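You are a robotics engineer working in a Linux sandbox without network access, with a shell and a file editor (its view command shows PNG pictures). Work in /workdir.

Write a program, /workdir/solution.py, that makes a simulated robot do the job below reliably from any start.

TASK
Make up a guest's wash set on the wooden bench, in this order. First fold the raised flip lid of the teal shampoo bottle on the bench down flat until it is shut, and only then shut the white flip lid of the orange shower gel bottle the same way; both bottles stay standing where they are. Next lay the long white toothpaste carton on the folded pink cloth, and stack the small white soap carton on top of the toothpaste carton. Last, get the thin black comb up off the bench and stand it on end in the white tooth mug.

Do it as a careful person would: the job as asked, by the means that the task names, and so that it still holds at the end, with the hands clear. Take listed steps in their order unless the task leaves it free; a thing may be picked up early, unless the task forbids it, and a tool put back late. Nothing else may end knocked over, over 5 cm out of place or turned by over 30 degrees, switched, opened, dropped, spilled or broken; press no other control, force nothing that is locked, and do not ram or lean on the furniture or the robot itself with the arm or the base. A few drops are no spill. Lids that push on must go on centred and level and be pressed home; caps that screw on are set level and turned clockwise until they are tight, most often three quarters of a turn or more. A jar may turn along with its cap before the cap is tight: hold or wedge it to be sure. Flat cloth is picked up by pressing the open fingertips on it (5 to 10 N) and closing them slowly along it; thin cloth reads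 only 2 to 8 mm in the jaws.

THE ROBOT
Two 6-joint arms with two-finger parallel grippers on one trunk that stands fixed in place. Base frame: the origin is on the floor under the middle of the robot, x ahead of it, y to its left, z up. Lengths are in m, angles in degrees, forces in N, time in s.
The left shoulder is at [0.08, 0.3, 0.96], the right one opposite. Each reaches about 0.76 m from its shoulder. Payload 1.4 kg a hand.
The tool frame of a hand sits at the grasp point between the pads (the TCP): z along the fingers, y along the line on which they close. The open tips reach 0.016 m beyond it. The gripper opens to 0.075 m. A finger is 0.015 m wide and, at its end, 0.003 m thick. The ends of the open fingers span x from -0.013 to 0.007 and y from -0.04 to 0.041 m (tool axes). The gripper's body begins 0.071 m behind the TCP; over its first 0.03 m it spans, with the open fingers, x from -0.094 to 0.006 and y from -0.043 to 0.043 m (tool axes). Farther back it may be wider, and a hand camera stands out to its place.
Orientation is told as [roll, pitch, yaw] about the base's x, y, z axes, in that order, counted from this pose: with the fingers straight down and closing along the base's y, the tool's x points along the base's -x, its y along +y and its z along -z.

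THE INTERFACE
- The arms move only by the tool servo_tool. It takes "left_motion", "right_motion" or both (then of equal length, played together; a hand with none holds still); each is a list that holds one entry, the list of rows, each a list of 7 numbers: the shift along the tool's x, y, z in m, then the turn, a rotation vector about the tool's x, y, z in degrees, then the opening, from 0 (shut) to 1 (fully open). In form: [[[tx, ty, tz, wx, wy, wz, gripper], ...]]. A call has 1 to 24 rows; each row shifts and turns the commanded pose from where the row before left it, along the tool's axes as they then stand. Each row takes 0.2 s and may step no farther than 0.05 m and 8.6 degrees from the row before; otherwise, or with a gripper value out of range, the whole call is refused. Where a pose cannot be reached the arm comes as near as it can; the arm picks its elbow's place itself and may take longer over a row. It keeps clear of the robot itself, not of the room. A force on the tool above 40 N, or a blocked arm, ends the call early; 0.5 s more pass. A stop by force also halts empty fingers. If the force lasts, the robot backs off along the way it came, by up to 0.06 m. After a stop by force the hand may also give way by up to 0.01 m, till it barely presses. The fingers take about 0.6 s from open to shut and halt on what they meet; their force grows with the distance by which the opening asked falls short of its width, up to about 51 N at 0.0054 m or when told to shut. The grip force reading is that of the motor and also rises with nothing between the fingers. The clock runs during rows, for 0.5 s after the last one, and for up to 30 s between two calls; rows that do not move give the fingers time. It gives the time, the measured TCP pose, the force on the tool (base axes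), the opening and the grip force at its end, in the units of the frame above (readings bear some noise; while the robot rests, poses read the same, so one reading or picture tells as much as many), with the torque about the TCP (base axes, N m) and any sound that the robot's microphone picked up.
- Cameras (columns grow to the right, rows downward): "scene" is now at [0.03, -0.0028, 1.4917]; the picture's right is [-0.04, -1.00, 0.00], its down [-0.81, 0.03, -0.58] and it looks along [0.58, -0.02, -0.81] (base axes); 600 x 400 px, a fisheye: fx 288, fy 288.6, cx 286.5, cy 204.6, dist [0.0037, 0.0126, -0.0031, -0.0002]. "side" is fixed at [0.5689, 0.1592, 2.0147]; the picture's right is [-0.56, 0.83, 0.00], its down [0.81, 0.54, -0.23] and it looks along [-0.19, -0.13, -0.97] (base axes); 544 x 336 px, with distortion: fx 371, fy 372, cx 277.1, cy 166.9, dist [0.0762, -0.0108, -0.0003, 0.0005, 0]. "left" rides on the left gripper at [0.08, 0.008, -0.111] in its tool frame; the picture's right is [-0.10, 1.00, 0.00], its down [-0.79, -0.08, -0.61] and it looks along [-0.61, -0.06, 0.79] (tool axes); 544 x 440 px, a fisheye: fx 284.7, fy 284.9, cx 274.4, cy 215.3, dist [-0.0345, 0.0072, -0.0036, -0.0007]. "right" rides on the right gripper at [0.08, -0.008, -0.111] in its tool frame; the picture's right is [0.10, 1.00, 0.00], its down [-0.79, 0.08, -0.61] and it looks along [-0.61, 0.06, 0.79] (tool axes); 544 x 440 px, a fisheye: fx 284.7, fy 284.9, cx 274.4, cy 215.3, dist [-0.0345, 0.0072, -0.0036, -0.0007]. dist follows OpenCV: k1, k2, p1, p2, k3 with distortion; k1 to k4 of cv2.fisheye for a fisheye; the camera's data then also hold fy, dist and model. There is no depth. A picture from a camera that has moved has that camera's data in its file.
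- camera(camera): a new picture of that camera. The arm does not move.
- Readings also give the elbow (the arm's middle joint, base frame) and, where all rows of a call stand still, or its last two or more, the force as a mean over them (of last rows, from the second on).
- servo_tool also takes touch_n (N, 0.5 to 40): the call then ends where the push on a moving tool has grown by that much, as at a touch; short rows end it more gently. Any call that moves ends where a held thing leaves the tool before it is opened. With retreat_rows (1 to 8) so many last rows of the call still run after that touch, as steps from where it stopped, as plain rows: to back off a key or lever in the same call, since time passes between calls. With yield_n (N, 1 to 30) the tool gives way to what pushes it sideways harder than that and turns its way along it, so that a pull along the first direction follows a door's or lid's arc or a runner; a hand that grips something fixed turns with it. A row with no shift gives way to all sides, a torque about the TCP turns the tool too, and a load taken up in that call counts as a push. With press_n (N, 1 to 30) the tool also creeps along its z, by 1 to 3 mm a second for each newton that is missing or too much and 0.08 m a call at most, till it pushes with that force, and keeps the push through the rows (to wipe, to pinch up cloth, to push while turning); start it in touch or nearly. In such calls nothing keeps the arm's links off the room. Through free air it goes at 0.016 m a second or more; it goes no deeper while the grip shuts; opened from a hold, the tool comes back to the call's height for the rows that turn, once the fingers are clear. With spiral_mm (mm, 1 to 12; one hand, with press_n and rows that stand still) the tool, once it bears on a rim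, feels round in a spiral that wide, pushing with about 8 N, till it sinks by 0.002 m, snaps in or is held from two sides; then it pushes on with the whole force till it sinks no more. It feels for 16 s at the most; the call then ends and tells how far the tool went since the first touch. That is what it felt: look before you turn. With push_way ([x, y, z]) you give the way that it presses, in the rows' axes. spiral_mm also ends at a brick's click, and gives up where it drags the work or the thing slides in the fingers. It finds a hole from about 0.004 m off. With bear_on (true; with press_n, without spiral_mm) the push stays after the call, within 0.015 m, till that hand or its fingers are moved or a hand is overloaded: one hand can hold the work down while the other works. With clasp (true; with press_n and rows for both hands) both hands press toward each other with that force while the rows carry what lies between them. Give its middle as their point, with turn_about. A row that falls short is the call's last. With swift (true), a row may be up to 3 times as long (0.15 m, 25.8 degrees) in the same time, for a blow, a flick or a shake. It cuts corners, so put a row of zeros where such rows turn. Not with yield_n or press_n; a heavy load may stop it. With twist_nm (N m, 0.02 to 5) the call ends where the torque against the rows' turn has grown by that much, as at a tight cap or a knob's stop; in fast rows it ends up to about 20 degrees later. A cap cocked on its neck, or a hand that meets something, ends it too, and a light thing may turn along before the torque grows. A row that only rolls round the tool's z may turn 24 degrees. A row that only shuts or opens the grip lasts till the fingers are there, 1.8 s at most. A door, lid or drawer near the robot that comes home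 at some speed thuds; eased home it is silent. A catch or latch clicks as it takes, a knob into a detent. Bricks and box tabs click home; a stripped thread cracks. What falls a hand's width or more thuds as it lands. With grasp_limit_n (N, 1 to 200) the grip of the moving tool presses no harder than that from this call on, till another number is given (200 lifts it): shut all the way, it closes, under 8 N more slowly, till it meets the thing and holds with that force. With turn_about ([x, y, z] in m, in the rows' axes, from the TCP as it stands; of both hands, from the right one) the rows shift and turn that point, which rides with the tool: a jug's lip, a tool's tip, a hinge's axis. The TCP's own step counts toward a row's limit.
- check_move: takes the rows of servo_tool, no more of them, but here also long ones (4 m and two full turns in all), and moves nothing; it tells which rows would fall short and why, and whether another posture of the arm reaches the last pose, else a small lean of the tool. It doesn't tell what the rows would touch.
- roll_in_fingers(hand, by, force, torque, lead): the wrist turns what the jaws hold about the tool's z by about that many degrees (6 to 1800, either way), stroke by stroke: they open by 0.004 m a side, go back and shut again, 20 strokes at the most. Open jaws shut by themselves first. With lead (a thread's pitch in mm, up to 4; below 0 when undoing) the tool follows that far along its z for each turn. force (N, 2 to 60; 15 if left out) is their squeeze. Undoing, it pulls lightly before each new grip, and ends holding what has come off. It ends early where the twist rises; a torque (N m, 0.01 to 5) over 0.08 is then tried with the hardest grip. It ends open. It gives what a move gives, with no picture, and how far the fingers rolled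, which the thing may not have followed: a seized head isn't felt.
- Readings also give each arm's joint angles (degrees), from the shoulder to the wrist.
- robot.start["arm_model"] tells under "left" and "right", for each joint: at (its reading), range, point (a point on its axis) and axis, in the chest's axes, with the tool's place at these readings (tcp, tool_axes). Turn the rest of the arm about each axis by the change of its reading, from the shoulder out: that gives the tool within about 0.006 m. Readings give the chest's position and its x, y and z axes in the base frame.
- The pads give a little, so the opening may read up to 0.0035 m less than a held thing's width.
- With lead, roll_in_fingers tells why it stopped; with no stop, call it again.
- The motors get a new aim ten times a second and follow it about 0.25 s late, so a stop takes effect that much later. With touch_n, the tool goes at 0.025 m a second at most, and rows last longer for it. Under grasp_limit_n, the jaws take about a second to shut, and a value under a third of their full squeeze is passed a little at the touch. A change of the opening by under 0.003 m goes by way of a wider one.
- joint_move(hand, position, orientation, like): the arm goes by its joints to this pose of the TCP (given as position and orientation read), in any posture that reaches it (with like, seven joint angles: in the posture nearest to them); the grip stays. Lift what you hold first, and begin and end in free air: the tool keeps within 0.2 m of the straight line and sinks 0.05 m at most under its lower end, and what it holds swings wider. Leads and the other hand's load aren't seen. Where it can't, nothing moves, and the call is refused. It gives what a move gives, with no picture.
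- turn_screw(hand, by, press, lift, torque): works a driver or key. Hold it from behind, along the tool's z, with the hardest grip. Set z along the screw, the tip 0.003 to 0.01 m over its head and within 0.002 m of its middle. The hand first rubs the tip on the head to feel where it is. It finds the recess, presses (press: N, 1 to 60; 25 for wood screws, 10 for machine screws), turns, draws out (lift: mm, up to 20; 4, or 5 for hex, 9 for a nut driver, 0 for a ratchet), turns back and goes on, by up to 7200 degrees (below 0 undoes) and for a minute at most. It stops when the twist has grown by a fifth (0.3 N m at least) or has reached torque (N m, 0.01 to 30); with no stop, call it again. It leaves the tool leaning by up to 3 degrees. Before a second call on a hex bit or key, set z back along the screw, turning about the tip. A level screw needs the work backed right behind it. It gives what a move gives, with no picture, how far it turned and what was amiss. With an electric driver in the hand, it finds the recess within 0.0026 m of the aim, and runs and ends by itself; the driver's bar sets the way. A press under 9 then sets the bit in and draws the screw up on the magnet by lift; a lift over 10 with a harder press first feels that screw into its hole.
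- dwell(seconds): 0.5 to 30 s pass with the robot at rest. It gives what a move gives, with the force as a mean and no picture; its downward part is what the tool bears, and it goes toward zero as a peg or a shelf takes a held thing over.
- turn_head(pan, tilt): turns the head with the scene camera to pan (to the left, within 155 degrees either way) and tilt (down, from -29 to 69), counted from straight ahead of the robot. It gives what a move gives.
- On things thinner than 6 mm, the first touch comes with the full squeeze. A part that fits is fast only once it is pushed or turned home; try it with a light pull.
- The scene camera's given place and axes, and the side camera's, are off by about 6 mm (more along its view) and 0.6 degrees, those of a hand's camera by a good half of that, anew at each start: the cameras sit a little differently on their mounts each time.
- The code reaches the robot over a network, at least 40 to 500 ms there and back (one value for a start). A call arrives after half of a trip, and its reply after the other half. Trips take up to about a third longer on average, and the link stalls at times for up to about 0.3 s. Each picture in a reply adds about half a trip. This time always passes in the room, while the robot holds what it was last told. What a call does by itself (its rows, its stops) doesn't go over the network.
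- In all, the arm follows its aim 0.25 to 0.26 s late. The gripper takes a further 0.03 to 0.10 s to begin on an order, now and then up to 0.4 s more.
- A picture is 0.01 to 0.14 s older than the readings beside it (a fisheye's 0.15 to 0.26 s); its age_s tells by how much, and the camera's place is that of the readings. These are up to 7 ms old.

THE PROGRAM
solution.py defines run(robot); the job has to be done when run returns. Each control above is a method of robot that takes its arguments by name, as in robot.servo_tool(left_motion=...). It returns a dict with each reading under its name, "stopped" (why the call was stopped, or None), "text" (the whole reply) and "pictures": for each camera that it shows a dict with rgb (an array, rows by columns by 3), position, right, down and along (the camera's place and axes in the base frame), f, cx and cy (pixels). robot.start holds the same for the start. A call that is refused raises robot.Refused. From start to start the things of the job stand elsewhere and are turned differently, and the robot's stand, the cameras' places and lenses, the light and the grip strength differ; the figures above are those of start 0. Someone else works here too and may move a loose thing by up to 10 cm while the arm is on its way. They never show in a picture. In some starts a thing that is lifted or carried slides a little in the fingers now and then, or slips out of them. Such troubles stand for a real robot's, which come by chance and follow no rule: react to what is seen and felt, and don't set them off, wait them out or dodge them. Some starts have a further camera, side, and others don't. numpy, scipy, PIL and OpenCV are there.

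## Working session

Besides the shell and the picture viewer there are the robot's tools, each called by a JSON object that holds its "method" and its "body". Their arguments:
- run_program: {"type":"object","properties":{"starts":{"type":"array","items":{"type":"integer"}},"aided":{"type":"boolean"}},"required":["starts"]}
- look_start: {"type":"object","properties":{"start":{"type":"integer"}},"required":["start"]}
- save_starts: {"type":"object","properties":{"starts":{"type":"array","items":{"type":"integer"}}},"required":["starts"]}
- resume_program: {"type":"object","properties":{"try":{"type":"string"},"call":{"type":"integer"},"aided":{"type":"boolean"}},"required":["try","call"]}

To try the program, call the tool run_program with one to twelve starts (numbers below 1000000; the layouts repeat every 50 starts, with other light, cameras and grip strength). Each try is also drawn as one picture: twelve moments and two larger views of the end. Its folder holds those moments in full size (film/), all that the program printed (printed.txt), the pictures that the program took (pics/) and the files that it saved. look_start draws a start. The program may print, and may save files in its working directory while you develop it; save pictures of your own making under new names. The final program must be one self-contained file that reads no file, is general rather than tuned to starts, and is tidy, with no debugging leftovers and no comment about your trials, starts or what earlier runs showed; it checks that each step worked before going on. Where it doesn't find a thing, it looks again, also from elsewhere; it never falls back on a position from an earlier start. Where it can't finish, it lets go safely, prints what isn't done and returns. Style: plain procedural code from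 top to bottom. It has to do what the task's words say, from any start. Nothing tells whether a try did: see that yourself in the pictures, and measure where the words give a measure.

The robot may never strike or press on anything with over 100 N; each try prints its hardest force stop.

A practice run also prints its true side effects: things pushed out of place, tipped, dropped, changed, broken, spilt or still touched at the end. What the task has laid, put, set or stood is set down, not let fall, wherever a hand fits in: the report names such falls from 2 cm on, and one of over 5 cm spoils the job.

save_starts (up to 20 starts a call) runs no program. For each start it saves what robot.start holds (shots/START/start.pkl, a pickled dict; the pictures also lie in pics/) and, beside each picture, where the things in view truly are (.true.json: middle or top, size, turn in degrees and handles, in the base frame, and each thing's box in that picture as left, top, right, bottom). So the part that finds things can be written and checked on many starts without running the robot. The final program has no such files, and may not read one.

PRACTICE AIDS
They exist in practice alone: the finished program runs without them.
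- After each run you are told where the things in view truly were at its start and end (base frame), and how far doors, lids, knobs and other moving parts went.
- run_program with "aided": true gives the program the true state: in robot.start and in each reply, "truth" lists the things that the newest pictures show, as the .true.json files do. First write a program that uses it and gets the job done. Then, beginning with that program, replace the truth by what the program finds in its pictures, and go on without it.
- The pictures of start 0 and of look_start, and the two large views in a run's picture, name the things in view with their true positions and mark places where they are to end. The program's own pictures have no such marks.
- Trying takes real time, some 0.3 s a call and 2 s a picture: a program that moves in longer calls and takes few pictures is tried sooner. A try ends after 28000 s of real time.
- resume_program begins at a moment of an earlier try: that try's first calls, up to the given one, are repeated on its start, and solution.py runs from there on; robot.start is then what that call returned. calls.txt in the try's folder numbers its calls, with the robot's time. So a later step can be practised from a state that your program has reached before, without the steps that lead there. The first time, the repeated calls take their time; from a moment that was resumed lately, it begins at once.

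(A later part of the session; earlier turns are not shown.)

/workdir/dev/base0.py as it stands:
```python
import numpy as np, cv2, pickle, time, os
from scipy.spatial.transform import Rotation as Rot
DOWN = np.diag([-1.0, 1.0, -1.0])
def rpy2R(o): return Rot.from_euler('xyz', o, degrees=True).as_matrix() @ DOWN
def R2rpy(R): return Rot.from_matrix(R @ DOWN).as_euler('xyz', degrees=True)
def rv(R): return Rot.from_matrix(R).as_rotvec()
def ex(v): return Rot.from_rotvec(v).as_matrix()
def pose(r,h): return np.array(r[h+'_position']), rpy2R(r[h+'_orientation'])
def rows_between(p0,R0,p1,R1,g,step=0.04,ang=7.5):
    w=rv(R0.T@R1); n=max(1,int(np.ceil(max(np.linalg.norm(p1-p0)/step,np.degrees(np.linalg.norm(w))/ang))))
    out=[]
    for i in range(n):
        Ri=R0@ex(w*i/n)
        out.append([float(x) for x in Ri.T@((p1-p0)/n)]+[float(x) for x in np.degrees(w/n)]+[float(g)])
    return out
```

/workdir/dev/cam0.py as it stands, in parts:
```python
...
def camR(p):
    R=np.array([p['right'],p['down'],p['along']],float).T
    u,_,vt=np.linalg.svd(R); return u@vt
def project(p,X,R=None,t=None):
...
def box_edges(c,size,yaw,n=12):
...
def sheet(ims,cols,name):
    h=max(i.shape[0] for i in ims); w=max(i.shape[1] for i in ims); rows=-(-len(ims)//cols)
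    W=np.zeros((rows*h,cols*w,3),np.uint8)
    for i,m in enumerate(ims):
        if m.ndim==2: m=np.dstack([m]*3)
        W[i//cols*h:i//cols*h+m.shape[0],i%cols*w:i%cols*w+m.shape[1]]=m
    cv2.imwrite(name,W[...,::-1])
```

View /workdir/view/a.png

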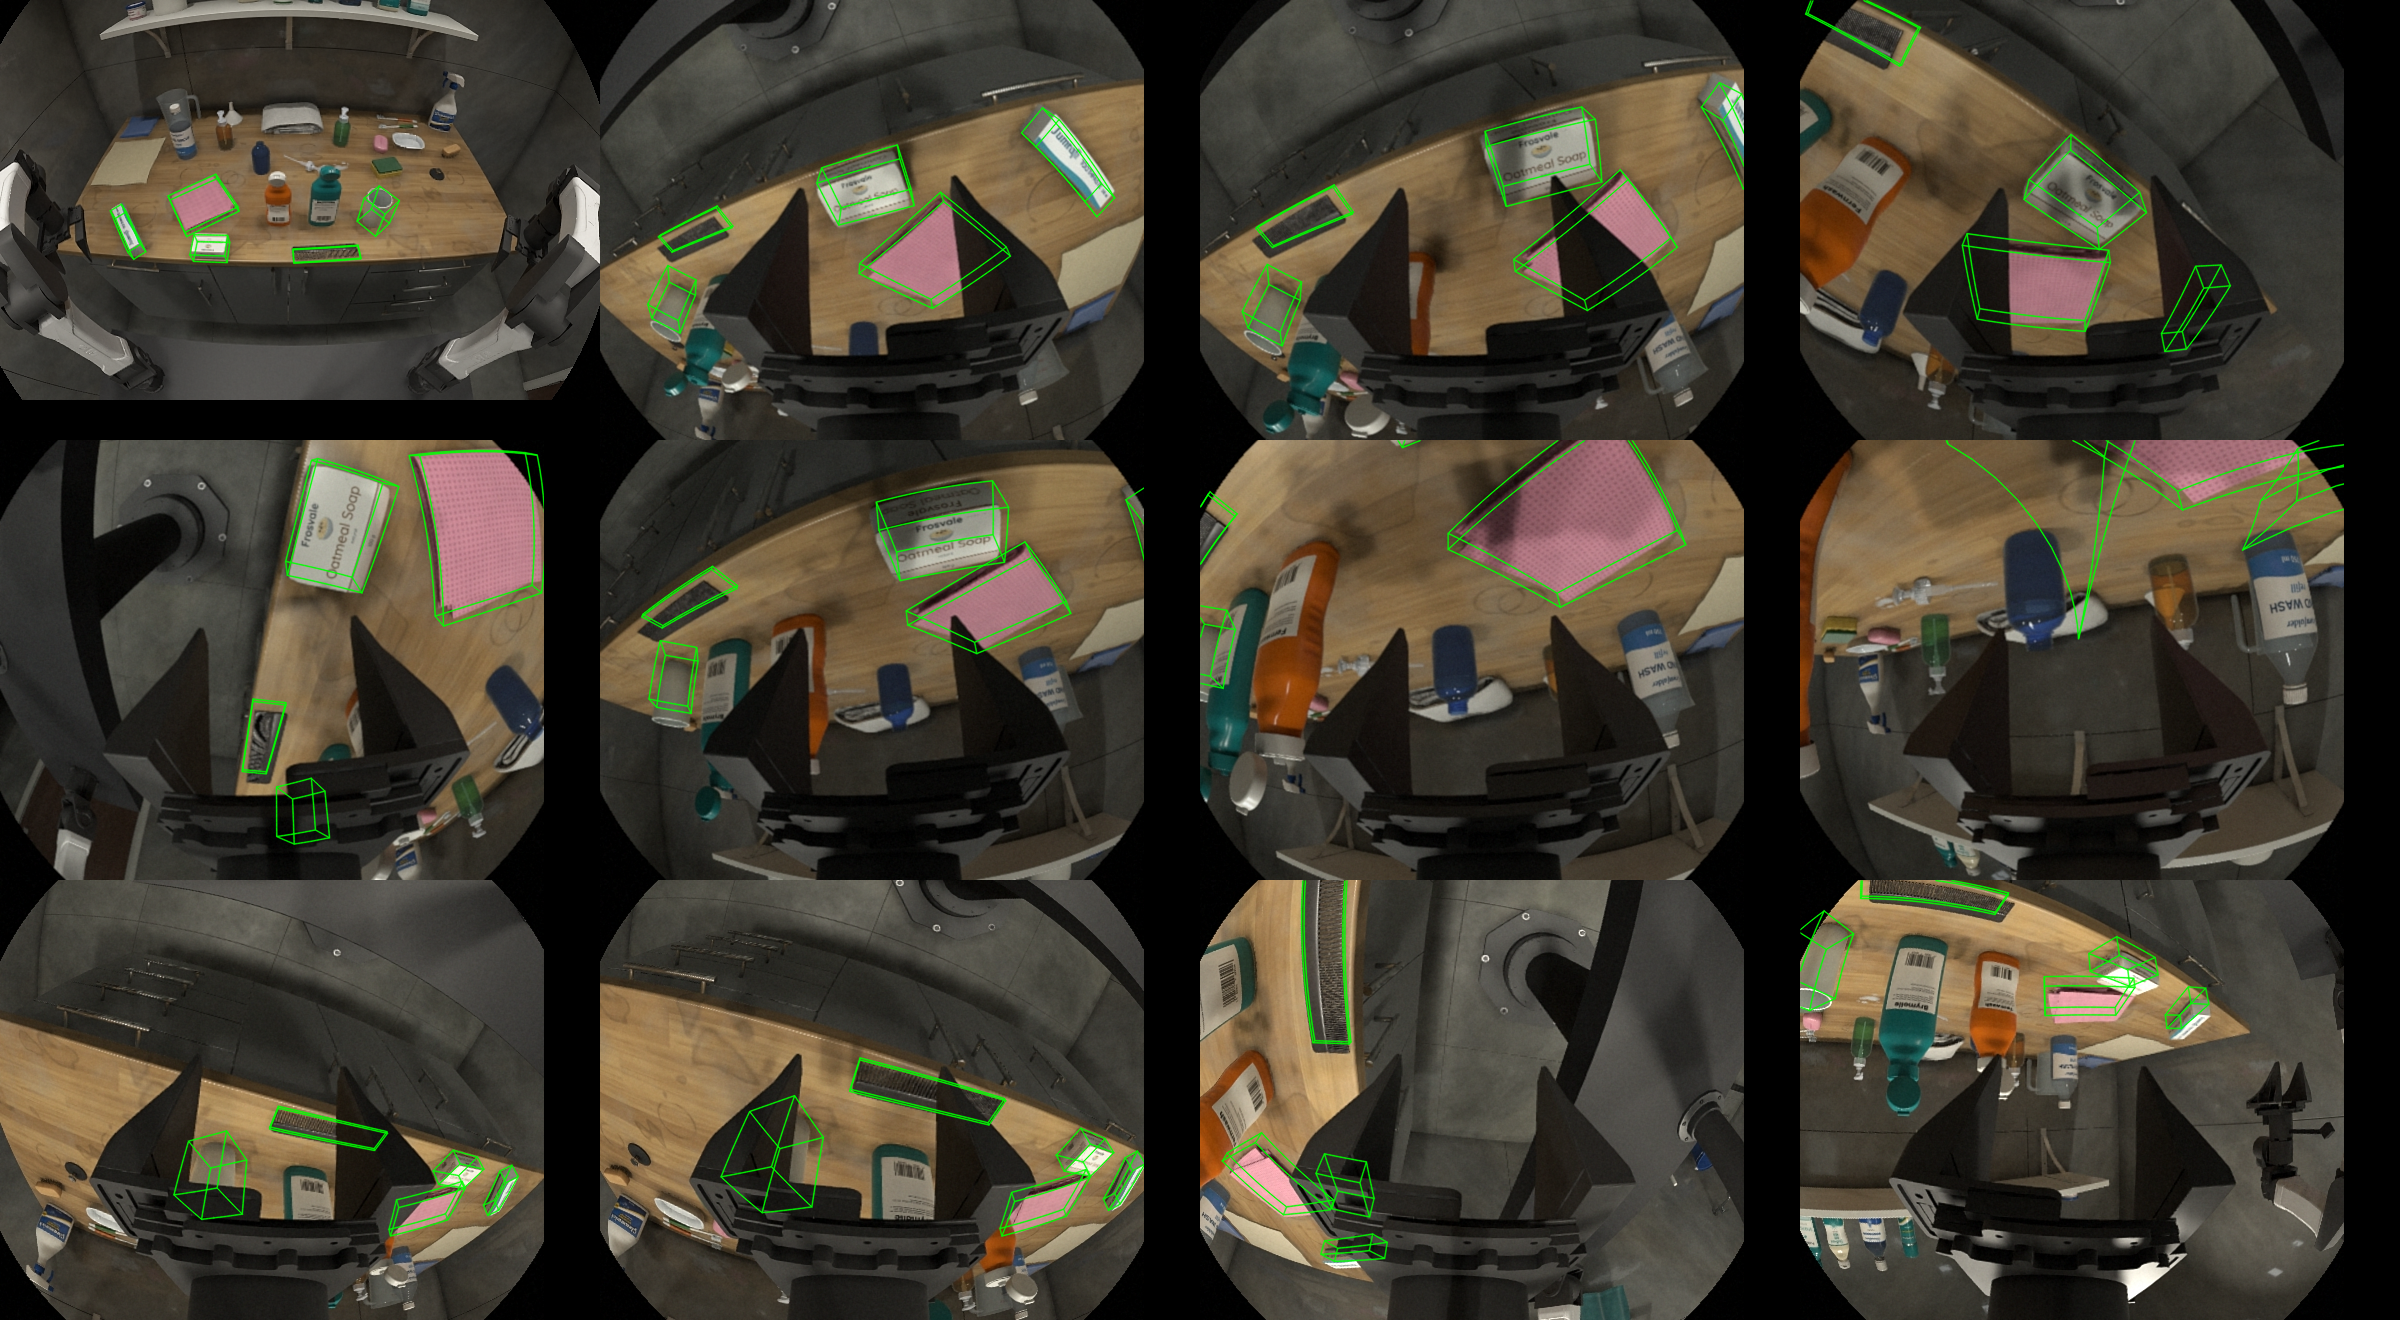

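```bash
cd /workdir; cat > dev/t2.py <<'E'
import sys,json; sys.path.insert(0,'dev')
from cam0 import *
from scipy.optimize import least_squares
def fit(p,truth,verbose=False):
    H,W=p['rgb'].shape[:2]
    its=[]
    for th in truth:
        if 'box' in th and 'size' in th and th['tilt']==0 and th['name'] in ('toothpaste box','soap box','comb','folded cleaning cloth','tooth mug','soap bottle','soap refill bottle','bottle cap','shampoo bottle','shower gel bottle'):
            size=th['size']
            its.append((th['name'],np.concatenate(box_edges(th['centre'],size,th['yaw'],2)),np.array(th['box'],float)))
    R0=camR(p); t0=np.array(p['position'])
    def res(x,full=False):
        R=Rot.from_rotvec(x[:3]).as_matrix()@R0; o=[]
        for n,X,b in its:
            uv=project(p,X,R,t0+x[3:]); e=np.r_[uv.min(0),uv.max(0)]-b
            e=e*((b>0)&(b<[W-1,H-1,W-1,H-1]))
            o.append(e)
        if full: return o
        return np.r_[np.ravel(o),x[:3]/.1,x[3:]/.03]
    s=least_squares(res,np.zeros(6),loss='cauchy',f_scale=1.5)
    if verbose:
        for (n,_,b),e,e0 in zip(its,res(s.x,True),res(s.x*0,True)): print('   ',n,b,e0.round(1),e.round(1))
    return s.x,len(its),np.median(np.abs(s.fun))
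if __name__=='__main__':
    for s,c in [(0,'scene'),(0,'left'),(4,'right')]:
        d=pickle.load(open(f'shots/{s}/start.pkl','rb'))
        x,n,e=fit(d['pictures'][c],json.load(open(f'shots/{s}/pics/000_{c}.true.json'))['things'],True)
        print(s,c,np.degrees(x[:3]).round(2),(x[3:]*1000).round(1),n,e)
E
python3 dev/t2.py
```

```text
    toothpaste box [104. 186. 136. 240.] [-2.   1.2  3.   1.6] [-0.  -0.4  4.7 -0.7]
    folded cleaning cloth [168. 154. 229. 211.] [-8.8 -1.6  1.5  4.9] [-7.4 -2.3  2.   3.2]
    soap box [184. 212. 222. 239.] [-1.1  0.6  0.3  1.4] [ 0.2 -1.   0.9 -0.8]
    comb [285. 217. 352. 237.] [0.7 1.7 2.  1.2] [ 0.1  0.6  0.1 -0.6]
    tooth mug [354. 162. 385. 202.] [-4.8 -2.9  6.1  7.7] [-6.4 -2.8  3.8  6.8]
    shampoo bottle [300. 140. 334. 202.] [ 0.7 -0.1  4.9  2.6] [-0.1  0.3  3.7  1.5]
    shower gel bottle [256. 147. 284. 203.] [-2.2 -0.1  0.2  2.4] [-1.7 -0.1 -0.2  1.1]
    soap bottle [241. 118. 263. 153.] [-1.4 -3.4 -0.9  1.4] [-0.8 -3.2 -0.9  0.9]
    soap refill bottle [155.  87. 192. 142.] [-8.5 -5.7 -1.   1.2] [-6.7 -5.6 -0.2  0.4]
    bottle cap [158.  83. 170.  94.] [-2.7  1.3 -0.2  0.3] [-1.   1.3  1.3  0.1]
0 scene [-0.34  0.19  0.07] [-9.   2.4 11.5] 10 0.8413412136127221
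    toothpaste box [422. 121. 532. 321.] [ -0.5  15.2  -7.  -12.3] [-0.  26.8  0.6 -0.4]
    folded cleaning cloth [207. 263. 342. 354.] [-69.3 -11.2  16.5  26.5] [-63.1   4.6  20.6  35.2]
    soap box [ 50. 170. 191. 296.] [ -3.7  -7.9  13.9 -19.3] [-0.1 11.8 13.9 -3.2]
    comb [-35. 221.  -1. 268.] [ -0.  -12.8  -0.  -21.2] [ -0.   -0.    0.  -12.1]
    tooth mug [-30. 283.  -7. 329.] [ -0.  -24.4  -0.    7.8] [ -0.  -16.1   0.   13.3]
    shampoo bottle [-31. 276.  57. 413.] [ -0.   -4.8 -29.1  -3.6] [ -0.    3.9 -19.   -0.2]
    shower gel bottle [-32. 268. 138. 492.] [  0.    7.9 -60.8  -0. ] [  0.   17.7 -52.4  -0. ]
    soap bottle [125. 368. 190. 451.] [-3.5 -7.3 -8.9 -0. ] [ 3.9 -0.1 -0.6 -0. ]
    soap refill bottle [343. 416. 391. 491.] [-34.7 -39.6 -14.    0. ] [-26.9 -30.6 -10.7   0. ]
    bottle cap [361. 486. 373. 498.] [-30.7  -0.  -15.5  -0. ] [-26.5   0.  -12.    0. ]
0 left [-1.92  1.09 -2.23] [-5.  11.8 -5.5] 10 0.4815039646429614
    toothpaste box [469. 294. 552. 367.] [ 8.3 16.3  0.   7.2] [  0.2  -0.4  -0.  -12. ]
    folded cleaning cloth [421. 295. 519. 364.] [-9.1  6.8 11.7 16.9] [-13.5  -7.9   2.4  -0.1]
    soap box [489. 250. 556. 310.] [ 6.4 13.7  0.   9.5] [-0.6  2.1 -0.  -3.9]
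    comb [221. 262. 339. 301.] [ 1.5  1.9 83.2  7.9] [ 8.4  7.1 83.4 -0.4]
    shampoo bottle [268. 323. 370. 479.] [ -6.1   7.1 -13.9   0. ] [-1.   0.2  0.1  0. ]
    shower gel bottle [354. 314. 485. 479.] [ 10.2  12.4 -27.2   0. ] [ 10.    0.  -25.6  -0. ]
    soap refill bottle [414. 347. 506. 452.] [ 22.   23.5 -14.    0. ] [ 15.3   3.7 -19.6  -0. ]
4 right [ 4.42 -3.55  0.66] [ -9.2 -18.8 -13.7] 7 0.6226292975714554
```

```bash
cd /workdir; cat > dev/kin0.py <<'E'
# ---- kinematics: q = [azimuth, shoulder, elbow, wrist pitch, wrist yaw, roll] in radians
BASE = {'left': np.array([0.06, 0.3, 0.96]), 'right': np.array([0.06, -0.3, 0.96])}
L0, L1, L2, L3, L4, L5 = 0.02, 0.264, 0.2523, 0.0738, 0.1668, 0.044
LO = np.radians([-140, -88, 2, -88, -88, -118]); HI = np.radians([140, 118, 175, 88, 88, 118])
def Rx(a): c,s=np.cos(a),np.sin(a); return np.array([[1,0,0],[0,c,-s],[0,s,c]])
def Ry(a): c,s=np.cos(a),np.sin(a); return np.array([[c,0,s],[0,1,0],[-s,0,c]])
def Rz(a): c,s=np.cos(a),np.sin(a); return np.array([[c,-s,0],[s,c,0],[0,0,1]])
def fk(h,q,full=False):
    A=Rz(q[0]); s=BASE[h]+A[:,0]*L0
    B=A@Ry(q[1]); e=s+B[:,2]*L1
    C=B@Ry(q[2]); w=e+C[:,2]*L2
    D=C@Ry(q[3]); v=w+D[:,2]*L3
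    E=D@Rx(q[4]); R=E@Rz(q[5]); p=v+R[:,2]*L4+R[:,0]*L5
    if full: return p,R,[BASE[h],s,e,w,v,v],[A[:,2],A[:,1],A[:,1],A[:,1],D[:,0],R[:,2]]
    return p,R
def ik(h,p,R):
    v=p-R[:,2]*L4-R[:,0]*L5-BASE[h]
    a=np.arctan2(v[1],v[0]); M=Rz(-a)@R
    pitch=np.arctan2(M[0,2],M[2,2])%(2*np.pi); q4=-np.arcsin(np.clip(M[1,2],-1,1))
    N=(Ry(pitch)@Rx(q4)).T@M; q5=np.arctan2(N[1,0],N[0,0])
    r=np.hypot(v[0],v[1])-L0-L3*np.sin(pitch); z=v[2]-L3*np.cos(pitch)
    c=(r*r+z*z-L1*L1-L2*L2)/(2*L1*L2)
    if abs(c)>1: return None
    q2=np.arccos(c); q1=np.arctan2(r,z)-np.arctan2(L2*np.sin(q2),L1+L2*c)
    return np.array([a,q1,q2,pitch-q1-q2,q4,q5])
def margin(q): return -1 if q is None else min((q-LO).min(),(HI-q).min())
E
cat dev/base0.py dev/kin0.py > /tmp/k.py; cat >> /tmp/k.py <<'E'
for s in (0,5,9,13):
    d=pickle.load(open(f'shots/{s}/start.pkl','rb'))
    for h in ('left','right'):
        p,R=pose(d,h); q=ik(h,p,R); print(h,np.degrees(q).round(1),d[h+'_joint angles'],np.abs(fk(h,q)[0]-p).max(), fk(h,q,True)[2][2].round(4), d[h+'_elbow'])
print(np.degrees(ik('left',np.array([0.2561, 0.4698, 1.0295]),rpy2R([0.2, 0.4, 32.3]))).round(1))
print(np.degrees(ik('right',np.array([0.2215, -0.487, 1.0336]),rpy2R([-0.4, -0.7, -35.7]))).round(1))
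E
python3 /tmp/k.py
```

```text
left [-0.3 26.8 79.4 73.6 -0.5  0.2] [0.3, 26.8, 0.0, 93.2, 59.8, 90.5, -0.2] 2.220446049250313e-16 [0.1989 0.2993 1.1957] [0.199, 0.2992, 1.196]
right [ -0.3   7.9 104.5  67.2  -0.4  -0.3] [-0.3, 8.0, 0.0, 118.3, 53.4, 89.6, -0.3] 1.1102230246251565e-16 [ 0.1161 -0.3003  1.2215] [0.1172, -0.3001, 1.2211]
left [  0.2   7.6 104.3  67.2  -0.4   0.3] [-0.2, 7.7, 0.0, 118.1, 53.3, 90.4, -0.3] 1.1102230246251565e-16 [0.1151 0.3002 1.2217] [0.1151, 0.3, 1.2222]
right [  0.2   8.  104.6  68.   -0.2  -0.2] [0.2, 8.1, 0.0, 118.4, 54.2, 89.8, -0.2] 1.1102230246251565e-16 [ 0.1169 -0.2998  1.2214] [0.1168, -0.3001, 1.2209]
left [-0.3 26.6 79.2 74.2 -0.4  0.3] [0.3, 26.6, 0.0, 93.0, 60.5, 90.4, -0.3] 1.1102230246251565e-16 [0.1981 0.2992 1.1961] [0.1982, 0.2991, 1.1961]
right [-0.1 26.7 79.4 74.4 -0.3 -0.2] [-0.1, 26.8, 0.0, 93.1, 60.6, 89.7, -0.3] 1.1102230246251565e-16 [ 0.1988 -0.3003  1.1957] [0.199, -0.2997, 1.196]
left [ 0.2 26.5 78.5 75.9  0.5  0.2] [-0.3, 26.5, 0.0, 92.4, 62.1, 89.5, -0.3] 1.1102230246251565e-16 [0.1977 0.3006 1.1963] [0.1979, 0.3009, 1.1962]
right [-0.2 26.8 79.5 73.6 -0.3 -0.3] [-0.2, 26.8, 0.0, 93.3, 59.8, 89.7, -0.2] 1.1102230246251565e-16 [ 0.199  -0.3004  1.1957] [0.1991, -0.3001, 1.196]
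[ 39.5   8.   70.9 101.4  -0.2   7.2]
[-47.    4.3  73.9 101.    0.3 -11.3]
```

```bash
cd /workdir; sed -i 's/^LO = .*/LO = np.radians([-140, -88, 6, -74, -88, -118]); HI = np.radians([140, 118, 161, 101.7, 88, 118])/' dev/kin0.py
cat > dev/mv0.py <<'E'
class Arm:
    def __init__(s,robot,h):
        s.robot=robot; s.h=h; s.cmd=pose(robot.start,h); s.g=1.0; s.r=robot.start; s.log=[]
    def send(s,poses,**k):
        rows=[]; p0,R0=s.cmd
        for p,R in poses:
            rows+=rows_between(p0,R0,p,R,s.g,0.045,8.0); p0,R0=p,R
        for i in range(0,len(rows),24):
            s.r=s.robot.servo_tool(**{s.h+'_motion':[rows[i:i+24]]},**k)
            if s.r['stopped']: print('STOPPED',s.r['stopped']); break
        s.cmd=(p0,R0)
        s.log.append((s.cmd,{k:v for k,v in s.r.items() if k not in('pictures','truth','text')}))
        return s.r
    def goq(s,q,**k):
        q0=ik(s.h,*s.cmd); n=1
        while True:
            P=[fk(s.h,q0+(q-q0)*i/n) for i in range(n+1)]
            if all(np.linalg.norm(a[0]-b[0])<.04 and np.linalg.norm(rv(a[1].T@b[1]))<np.radians(7.5) for a,b in zip(P,P[1:])): break
            n+=1
        return s.send(P[1:],**k)
    def go(s,p,o,**k):
        R=rpy2R(o) if np.ndim(o)==1 else o
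        q=ik(s.h,np.array(p,float),R); assert margin(q)>0.01,(p,o,q)
        return s.goq(q,**k)
    def line(s,p,o=None,**k):
        R=s.cmd[1] if o is None else rpy2R(o) if np.ndim(o)==1 else o
        return s.send([(np.array(p,float),R)],**k)
    def show(s,tag=''):
        r=s.r;h=s.h; p,R=pose(r,h)
        print(tag,h,'cmd',s.cmd[0].round(4),'err mm',((p-s.cmd[0])*1000).round(1),'deg',np.degrees(rv(R@s.cmd[1].T)).round(1),'F',r[h+'_ft_force'],'gap',r[h+'_finger_gap'],r[h+'_grip_force'],r['stopped'],r['clock'],[l for l in r['text'].split('\n') if 'sound' in l or 'hear' in l])
LOG=[]
def pic(robot,c,arms,tag=''):
    r=robot.camera(camera=c)
    LOG.append(dict(tag=tag,cam=c,pic=dict(r['pictures'][c]),truth=r.get('truth'),arms={a.h:(pose(a.r,a.h),a.cmd,a.r[a.h+'_finger_gap']) for a in arms}))
    return r
def save(arms): pickle.dump(dict(pics=LOG,moves={a.h:a.log for a in arms}),open('log.pkl','wb'))
E
cat dev/base0.py dev/kin0.py > /tmp/k.py; cat >> /tmp/k.py <<'E'
rng=np.random.default_rng(0)
C=np.array([0.03,0,1.49])
for ax,sg in ((0,1),(0,-1),(1,1),(1,-1),(2,1),(2,-1)):
    best=None
    for i in range(40000):
        q=rng.uniform(LO+.1,HI-.1); q[0]=rng.uniform(-1.2,.3)
        p,R,J,_=fk('left',q,True); m=p-R[:,2]*.08
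        if min(p[2],J[4][2])<1.13 or p[0]>.42 or p[0]<.2 or abs(m[1]-.1)>.15 or max(p[2],J[4][2])>1.33 or J[2][2]<1.05: continue
        v=(m-C)/np.linalg.norm(m-C); sc=v@R[:,ax]*sg
        if best is None or sc>best[0]: best=(sc,np.degrees(q).round(0),p.round(2))
    print(ax,sg,best)
E
python3 /tmp/k.py
```

```text
0 1 (np.float64(0.998874269623177), array([-60., -53., 102.,  32., -26.,  58.]), array([0.26, 0.17, 1.29]))
0 -1 (np.float64(0.9994187165905983), array([-20.,  -9.,  75.,  66.,  58., -94.]), array([0.29, 0.04, 1.24]))
1 1 (np.float64(0.9989281169785162), array([-31., -42., 138., -19.,  11., -61.]), array([0.3 , 0.07, 1.16]))
1 -1 (np.float64(0.9418267549704051), array([-43., -25., 135., -41.,  25., 111.]), array([0.31, 0.03, 1.21]))
2 1 (np.float64(0.9966924009331708), array([-30.,   4.,  50.,  89., -58.,  28.]), array([0.39, 0.28, 1.23]))
2 -1 (np.float64(0.8075630840357674), array([-22., -61., 148., -56.,  34.,  38.]), array([0.21, 0.16, 1.28]))
```

```bash
cd /workdir; cat > dev/exp2.py <<'E'
def body(h,q):
    p,R,J,_=fk(h,q,True)
    T=np.array([[0,.035,0,.02],[0,-.035,0,.02],[-.02,.04,-.05,.035],[-.02,-.04,-.05,.035],[-.06,.04,-.09,.04],[-.06,-.04,-.09,.04],[-.044,0,-.14,.04],[.08,0,-.12,.03],[.03,0,-.13,.02]])
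    S=[np.r_[p+R@t[:3],t[3]] for t in T]+[np.r_[J[4],.05]]+[np.r_[J[3]+(J[2]-J[3])*a,.05] for a in (0,.25,.5,.75,1)]
    return np.array(S)
def clear(h,q,obs):
    S=body(h,q); d=(S[:,2]-S[:,3]-.85).min()
    for c,r,top in obs:
        d=min(d,(np.hypot(np.maximum(np.linalg.norm(S[:,:2]-c,axis=1)-r,0),np.maximum(S[:,2]-top,0))-S[:,3]).min())
    return d
def run(robot):
    A={h:Arm(robot,h) for h in BASE}; arms=list(A.values()); L,Rt=arms
    for a in arms:
        p=a.cmd[0]+[0,0,.1]; a.line(p); a.goq(np.radians([70 if a.h=='left' else -70,0,85,85,0,0]))
    robot.turn_head(pan=0,tilt=50); r=pic(robot,'scene',arms,'scene')
    if 'side' in robot.start['pictures']: pic(robot,'side',arms,'side')
    obs=[(np.array(t['centre'][:2]),max(t['size'][:2])/2+.01,t['foot_top_z'][1]+(.05 if 'bottle' in t['name'] else 0)) for t in r['truth'] if 'size' in t]
    if SHAPE:
        L.goq(np.radians([0,-30,80,50,0,0]))
        for q in ([-60,-53,102,32,-26,58],[-20,-9,75,66,58,-94],[-31,-42,138,-19,11,-61],[-30,4,50,89,-58,28],[-22,-61,148,-56,34,38]):
            L.goq(np.radians(q)); L.show(); pic(robot,'scene',arms,'shape')
        L.g=0; L.goq(np.radians([-20,-9,75,66,58,-94])); pic(robot,'scene',arms,'shape'); pic(robot,'left',arms,'shut'); L.g=1
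        L.goq(np.radians([0,-30,80,50,0,0])); L.goq(np.radians([70,0,85,85,0,0]))
    rng=np.random.default_rng(1)
    for a in arms:
        n=0; park=ik(a.h,*a.cmd)
        for it in range(5000):
            sg=1 if a.h=='left' else -1
            p=np.array([rng.uniform(.3,.6),sg*rng.uniform(.05,.4),rng.uniform(.92,1.1)])
            R=Rz(np.radians(rng.uniform(-90,90)))@Ry(np.radians(rng.uniform(-30,20)))@Rx(np.radians(rng.uniform(-20,20)))@DOWN
            q=ik(a.h,p,R)
            if margin(q)<.08: continue
            q0=ik(a.h,*a.cmd)
            if min(clear(a.h,q0+(q-q0)*t,obs) for t in np.linspace(0,1,15))<.025: continue
            if n==13 and min(clear(a.h,park+(q-park)*t,obs) for t in np.linspace(0,1,15))<.025: continue
            a.goq(q); a.show(); pic(robot,a.h,arms,'hand'); n+=1
            if n==3:
                for d in ([.003,0,0],)*4+([-.003,0,0],)*4+([0,.003,0],)*4+([0,0,.003],)*4+([0,0,-.003],)*4:
                    a.line(a.cmd[0]+d); a.show('step')
            if n==14: break
        a.goq(park)
    save(arms)
E
(cat dev/base0.py dev/kin0.py dev/mv0.py; echo SHAPE=True; cat dev/exp2.py) > solution.py
```

```text
(no output)
```

{"method": "run_program", "body": {"starts": [0], "aided": true}}

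```text
start 0: the program ran to its end; ended at 185 s after 123 calls; force stops 0; side effects: none; picture: runs/004_start0/film.png
truly, at the start (base frame, m): shampoo bottle flip lid middle [0.478, -0.1, 1.064], turned to 110.0 degrees (shut 0.0, open 150.0); shower gel bottle flip lid middle [0.48, 0.02, 1.044], turned to 110.0 degrees (shut 0.0, open 150.0); toothpaste box middle [0.464, 0.471, 0.869], turned 40.0 degrees; folded cleaning cloth middle [0.575, 0.254, 0.86], turned 33.0 degrees; soap box middle [0.415, 0.2, 0.867], turned 90.0 degrees; comb middle [0.409, -0.104, 0.852], turned -87.0 degrees; tooth mug middle [0.512, -0.249, 0.9], turned 41.0 degrees; shampoo bottle middle [0.51, -0.1, 0.947], turned 90.0 degrees; shower gel bottle middle [0.51, 0.02, 0.938], turned 90.0 degrees; cleaning cupboard drawer middle [0.681, 0.49, 0.729], slid to 0.0 (shut 0.0, open 0.575); soap bottle middle [0.72, 0.08, 0.906], turned -90.0 degrees; sponge middle [0.72, -0.34, 0.866]; soap refill bottle middle [0.81, 0.36, 0.951], turned -100.0 degrees; soap pump head middle [0.71, -0.11, 0.864], slid to -0.0 (shut 0.0, open 0.012); bottle cap middle [0.81, 0.36, 1.048], turned -100.0 degrees
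truly, at the end (base frame, m): shampoo bottle flip lid middle [0.478, -0.1, 1.064], turned to 110.0 degrees (shut 0.0, open 150.0); shower gel bottle flip lid middle [0.48, 0.02, 1.044], turned to 110.0 degrees (shut 0.0, open 150.0); toothpaste box middle [0.464, 0.471, 0.869], turned 40.0 degrees; folded cleaning cloth middle [0.575, 0.254, 0.86], turned 33.0 degrees; soap box middle [0.415, 0.2, 0.867], turned 90.0 degrees; comb middle [0.409, -0.104, 0.852], turned -87.0 degrees; tooth mug middle [0.512, -0.249, 0.9], turned 41.0 degrees
truly, parts that move: shampoo bottle flip lid turns from 0 (shut) to 150 (open) degrees: 110 at the start, 110 to 110 on the way, 110 at the end; shower gel bottle flip lid turns from 0 (shut) to 150 (open) degrees: 110 at the start, 110 to 110 on the way, 110 at the end; cleaning cupboard drawer slides from 0 (shut) to 575 (open) mm: 0 at the start, 0 to 0 on the way, 0 at the end; soap pump head slides from 0 (shut) to 12 (open) mm: -0 at the start, -0 to -0 on the way, -0 at the end; top drawer chest drawer slides from 0 (shut) to 575 (open) mm: 0 at the start, 0 to 0 on the way, 0 at the end
right cmd [ 0.3831 -0.2306  1.0233] err mm [ 0.3 -2.3 -1.7] deg [-0.   0.2  0.1] F [1.5, -0.8, 0.1] gap 0.0749 0.1 None 146.6 []
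step right cmd [ 0.3831 -0.2306  1.0263] err mm [ 0.4 -2.4 -1.5] deg [-0.   0.1  0.1] F [-3.6, -1.6, -2.2] gap 0.0749 0.1 None 147.5 []
step right cmd [ 0.3831 -0.2306  1.0293] err mm [ 1.2 -2.1  0.3] deg [ 0.1 -0.3  0.1] F [-5.0, -2.0, -2.9] gap 0.0749 0.1 None 148.5 []
step right cmd [ 0.3831 -0.2306  1.0323] err mm [ 0.6 -2.  -0.9] deg [-0.  -0.2  0.1] F [-3.7, -1.1, -1.8] gap 0.0749 0.1 None 149.5 []
step right cmd [ 0.3831 -0.2306  1.0293] err mm [ 0.8 -1.9  2. ] deg [ 0.1 -0.2  0.1] F [2.3, -1.2, 2.3] gap 0.0749 0.1 None 150.4 []
step right cmd [ 0.3831 -0.2306  1.0263] err mm [ 0.7 -2.1  1.5] deg [-0.  -0.   0.2] F [1.4, -0.3, 1.5] gap 0.0749 0.1 None 151.4 []
step right cmd [ 0.3831 -0.2306  1.0233] err mm [ 0.9 -2.1 -0.1] deg [-0.   0.2  0.2] F [3.2, -0.9, 2.1] gap 0.0749 0.1 None 152.3 []
step right cmd [ 0.3831 -0.2306  1.0203] err mm [ 0.2 -2.4 -0.9] deg [-0.   0.5  0.1] F [5.6, 1.2, 3.2] gap 0.0749 0.1 None 153.3 []
 right cmd [ 0.3815 -0.2517  1.065 ] err mm [-0.2  2.  -2.3] deg [0.  0.4 0.7] F [-0.8, 0.6, -0.4] gap 0.0749 0.1 None 155.3 []
 right cmd [ 0.359  -0.1352  1.0089] err mm [ 0.7 -0.2  1.4] deg [-0.1 -0.4 -0.4] F [2.0, 1.6, 2.0] gap 0.0749 0.0 None 157.9 []
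 right cmd [ 0.3639 -0.3225  0.97  ] err mm [-0.9  1.  -0.4] deg [-0.5  0.4 -0.1] F [4.1, 0.9, 2.9] gap 0.0749 0.1 None 161.1 []
 right cmd [ 0.3523 -0.2198  0.9877] err mm [-0.   0.  -1.3] deg [0.3 0.  0.2] F [-5.7, -3.7, -3.5] gap 0.0749 0.1 None 163.8 []
 right cmd [ 0.3482 -0.2047  0.9991] err mm [ 0.1  1.3 -1.3] deg [-0.6  0.6 -0.3] F [2.7, 1.7, 0.0] gap 0.0749 0.1 None 165.8 []
 right cmd [ 0.3612 -0.1737  1.0178] err mm [ 0.2  0.4 -0.3] deg [0.1 0.5 0.3] F [2.7, -0.1, 3.0] gap 0.0749 0.1 None 168.2 []
 right cmd [ 0.3592 -0.217   0.9895] err mm [-1.4 -0.2  0. ] deg [ 0.6 -0.  -0.2] F [-2.8, -0.4, -0.9] gap 0.0749 0.1 None 170.6 []
 right cmd [ 0.3312 -0.1878  0.9447] err mm [ 1.9 -3.2  2.3] deg [-0.1 -0.5  0. ] F [-2.8, -2.3, -1.3] gap 0.0749 0.1 None 172.3 []
 right cmd [ 0.35   -0.3704  0.9483] err mm [ 0.7  1.8 -0.6] deg [-0.3  0.5 -0.1] F [6.0, 0.2, 2.7] gap 0.0749 0.0 None 174.9 []
 right cmd [ 0.3061 -0.1077  0.976 ] err mm [-1.6 -3.2 -4.7] deg [-0.1  0.   0.2] F [-5.3, -4.2, -2.7] gap 0.0749 0.0 None 177.7 []
 right cmd [ 0.3252 -0.1594  0.9659] err mm [-0.3  1.3  0.5] deg [ 0.7 -0.  -0.3] F [-2.9, -3.9, -0.8] gap 0.0749 0.1 None 180.1 []
```

```bash
cd /workdir; cut -c1-130 runs/004_start0/printed.txt | head -40; cat > dev/t3.py <<'E'
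import sys; sys.path.insert(0,'dev')
from cam0 import *
L=pickle.load(open('runs/004_start0/log.pkl','rb'))['pics']
ims=[]
for e in L:
    if e['tag']!='shape': continue
    p=e['pic']; P,R=e['arms']['left'][0]
    C=R.T@(np.array(p['position'])-(P-R[:,2]*.08)); ax=np.argmax(np.abs(C)); o=[i for i in range(3) if i!=ax]
    rng={0:(-.15,.13),1:(-.14,.14),2:(-.33,.05)}; off={0:-.044,1:0,2:-.09}[ax]
    u=np.arange(*rng[o[0]],.0005); v=np.arange(*rng[o[1]],.0005); U,V=np.meshgrid(u,v)
    X=np.zeros(U.shape+(3,)); X[...,o[0]]=U; X[...,o[1]]=V; X[...,ax]=off
    uv=project(p,X@R.T+P).astype(np.float32)
    im=cv2.remap(p['rgb'],uv[...,0],uv[...,1],cv2.INTER_CUBIC); im=(255*(im/255.)**.55).astype(np.uint8)
    for i,x in enumerate(u):
        if round(x*2000)%100==0: cv2.line(im,(i,0),(i,len(v)),(255,255,0),1); cv2.putText(im,'%s%.2f'%('xyz'[o[0]],x),(i+2,12),0,.4,(0,255,0))
    for i,x in enumerate(v):
        if round(x*2000)%100==0: cv2.line(im,(0,i),(len(u),i),(255,255,0),1); cv2.putText(im,'%s%.2f'%('xyz'[o[1]],x),(2,i-2),0,.4,(0,255,0))
    print(C.round(2)); ims.append(im)
sheet(ims,3,'view/a.png')
E
python3 dev/t3.py
```

```text
 left cmd [0.2564 0.1732 1.2938] err mm [ 0.4 -0.8 -2.4] deg [0.2 0.2 0. ] F [2.2, 1.1, 2.3] gap 0.0749 0.0 None 17.2 []
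 left cmd [0.2894 0.0412 1.242 ] err mm [-0.3  1.  -2.2] deg [ 0.4 -0.6  0.1] F [-3.3, -1.6, -5.3] gap 0.0749 0.0 None 24.9 []
 left cmd [0.3013 0.0738 1.1608] err mm [ 0.9 -0.7  0.4] deg [ 0.1  0.6 -0. ] F [3.4, 0.4, -0.8] gap 0.0749 0.0 None 28.7 []
 left cmd [0.3948 0.2827 1.2327] err mm [-1.4 -1.1 -3.8] deg [-0.6 -0.5 -0.6] F [-1.1, 1.0, -1.6] gap 0.0749 0.0 None 34.3 []
 left cmd [0.2076 0.164  1.2781] err mm [-0.5  0.   0.8] deg [-0.4  0.2  0.3] F [4.2, 2.2, 2.4] gap 0.0749 0.2 None 39.6 []
 left cmd [0.4535 0.3827 0.9459] err mm [ 5.8 -1.5  1.9] deg [-0.6 -0.3 -0.2] F [-8.2, -1.5, -3.5] gap 0.0749 0.0 None 59.9 []
 left cmd [0.3989 0.326  0.9746] err mm [ 0.6  1.1 -1.5] deg [-0.   0.6  0.5] F [7.4, 2.3, 2.1] gap 0.0749 0.1 None 63.7 []
 left cmd [0.5885 0.3037 1.0174] err mm [-1.3  0.1  1.7] deg [-0.4 -0.4  0.2] F [0.7, 0.3, 0.8] gap 0.0749 0.0 None 66.5 []
step left cmd [0.5915 0.3037 1.0174] err mm [-0.7 -0.6  4.3] deg [-0.5 -1.   0.3] F [-9.6, 1.7, -4.3] gap 0.0749 0.1 None 67.9 []
step left cmd [0.5945 0.3037 1.0174] err mm [-0.9  0.2  1. ] deg [-0.4 -0.4  0.3] F [-5.7, 0.5, -1.9] gap 0.0749 0.0 None 68.8 []
step left cmd [0.5975 0.3037 1.0174] err mm [-3.9 -0.4  1.3] deg [-0.4 -0.4  0.2] F [-4.1, 0.1, -0.9] gap 0.0749 0.2 None 69.8 []
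step left cmd [0.6005 0.3037 1.0174] err mm [-5.9 -0.2  2.6] deg [-0.4 -0.6  0.2] F [-1.0, 0.0, 0.6] gap 0.0749 0.0 None 70.8 []
step left cmd [0.5975 0.3037 1.0174] err mm [-3.  -0.2  2.2] deg [-0.4 -0.5  0.2] F [-0.1, -0.5, 1.1] gap 0.0749 0.0 None 71.8 []
step left cmd [0.5945 0.3037 1.0174] err mm [-2.4 -0.6 -8.9] deg [-0.3  1.1  0.2] F [-0.3, 0.0, -2.2] gap 0.0749 0.1 None 72.7 []
step left cmd [0.5915 0.3037 1.0174] err mm [-4.1 -0.3 -4.2] deg [-0.3  0.6  0.1] F [10.3, -0.2, 4.2] gap 0.0749 0.0 None 73.7 []
step left cmd [0.5885 0.3037 1.0174] err mm [-3.8 -0.4 -8.2] deg [-0.3  1.1  0.1] F [8.2, 0.5, 3.6] gap 0.0749 0.0 None 74.7 []
step left cmd [0.5885 0.3067 1.0174] err mm [-4.8 -1.  -8.3] deg [-0.2  1.   0. ] F [5.3, -1.0, 2.2] gap 0.0749 0.0 None 75.6 []
step left cmd [0.5885 0.3097 1.0174] err mm [-4.2 -1.  -8. ] deg [-0.1  0.9  0.1] F [11.4, -1.6, 4.1] gap 0.0749 0.1 None 76.6 []
step left cmd [0.5885 0.3127 1.0174] err mm [-3.9 -0.8 -8.3] deg [0.1 0.9 0.1] F [-0.1, -1.0, -1.8] gap 0.0749 0.1 None 77.6 []
step left cmd [0.5885 0.3157 1.0174] err mm [-3.6 -0.9 -6.4] deg [0.2 0.6 0.1] F [-2.8, -1.2, -3.0] gap 0.0749 0.0 None 78.5 []
step left cmd [0.5885 0.3157 1.0204] err mm [-2.4 -1.2  1.8] deg [ 0.1 -0.7  0.2] F [2.2, 0.2, 0.0] gap 0.0749 0.1 None 79.5 []
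step left cmd [0.5885 0.3157 1.0234] err mm [-3.4 -0.9  3.5] deg [ 0.1 -0.9  0.2] F [-8.8, -0.3, -2.4] gap 0.0749 0.0 None 80.5 []
step left cmd [0.5885 0.3157 1.0264] err mm [-2.7 -0.8  3.2] deg [ 0.2 -0.8  0.2] F [-7.6, -0.3, -2.1] gap 0.0749 0.1 None 81.4 []
step left cmd [0.5885 0.3157 1.0294] err mm [-2.5 -1.2  3. ] deg [ 0.1 -0.9  0.1] F [-6.6, 0.1, -3.4] gap 0.0749 0.1 None 82.5 []
step left cmd [0.5885 0.3157 1.0264] err mm [ -3.2  -1.1 -11.1] deg [0.2 1.4 0.2] F [8.9, -0.2, 2.6] gap 0.0749 0.1 None 83.5 []
step left cmd [0.5885 0.3157 1.0234] err mm [-4.  -1.1 -6.3] deg [0.1 0.9 0.2] F [8.9, -1.3, 3.2] gap 0.0749 0.0 None 84.4 []
step left cmd [0.5885 0.3157 1.0204] err mm [-3.7 -1.8 -8.1] deg [0.2 1.1 0.1] F [13.5, -0.6, 4.4] gap 0.0749 0.0 None 85.4 []
step left cmd [0.5885 0.3157 1.0174] err mm [-4.3 -1.2 -7.7] deg [0.2 1.  0.2] F [9.3, -1.2, 3.1] gap 0.0749 0.1 None 86.4 []
 left cmd [0.3119 0.235  1.0027] err mm [-5.3  0.6 -0.9] deg [-0.5  0.4  0.4] F [3.1, -1.2, 3.0] gap 0.0749 0.1 None 88.9 []
 left cmd [0.3318 0.2716 0.9885] err mm [-5.   0.9 -1.4] deg [ 0.3 -0.5 -0.6] F [-3.3, -1.9, -1.1] gap 0.0749 0.1 None 93.5 []
 left cmd [0.3329 0.1211 0.9711] err mm [-5.2 -0.5 -0.4] deg [-0.3  0.2  0.4] F [-4.5, 1.6, -0.7] gap 0.0749 0.1 None 96.9 []
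 left cmd [0.5069 0.2251 0.9339] err mm [-7.7  1.1  1.8] deg [0.5 0.  0. ] F [-8.0, -0.2, -0.9] gap 0.0749 0.0 None 99.3 []
 left cmd [0.4518 0.3248 0.9731] err mm [-0.4 -0.6 -2.7] deg [-0.3 -0.  -0.5] F [1.0, 0.4, 0.4] gap 0.0749 0.1 None 102.0 []
 left cmd [0.4876 0.2928 1.0139] err mm [-4.5  0.8 -0.2] deg [-0.5 -0.6  0.4] F [-0.8, 0.9, -1.0] gap 0.0749 0.1 None 105.7 []
 left cmd [0.5245 0.205  0.9577] err mm [-4.6  2.3  2.9] deg [-0.3 -0.2 -0.2] F [-3.9, 1.4, -1.3] gap 0.0749 0.1 None 109.8 []
 left cmd [0.4088 0.3163 0.9248] err mm [-3.  -0.1 -3.6] deg [0.4 0.4 0.3] F [5.5, 1.0, 1.1] gap 0.0749 0.0 None 113.3 []
 left cmd [0.3463 0.2286 0.9459] err mm [-3.1 -0.5 -2.6] deg [ 0.1  0.4 -0.2] F [2.9, 0.5, 2.3] gap 0.0749 0.0 None 115.9 []
 left cmd [0.3138 0.1112 0.9545] err mm [-6.   0.3 -2.8] deg [-0.7 -0.   0.1] F [-4.8, 6.0, -2.0] gap 0.0749 0.0 None 118.3 []
 left cmd [0.3354 0.1761 0.9368] err mm [-3.4 -1.7 -0.7] deg [0.5 0.1 0.4] F [3.8, -2.9, 2.5] gap 0.0749 0.1 None 120.5 []
 right cmd [ 0.3649 -0.1951  1.0034] err mm [-3.5  2.4 -0.9] deg [ 0.1  0.6 -0.4] F [3.1, 0.6, 0.9] gap 0.0749 0.0 None 128.9 []
[-0.34  0.02  0.02]
[ 0.36 -0.02  0.  ]
[ 0.01 -0.43  0.01]
[-0.01  0.05 -0.45]
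[-0.22  0.04  0.31]
[ 0.36 -0.02  0.  ]
```

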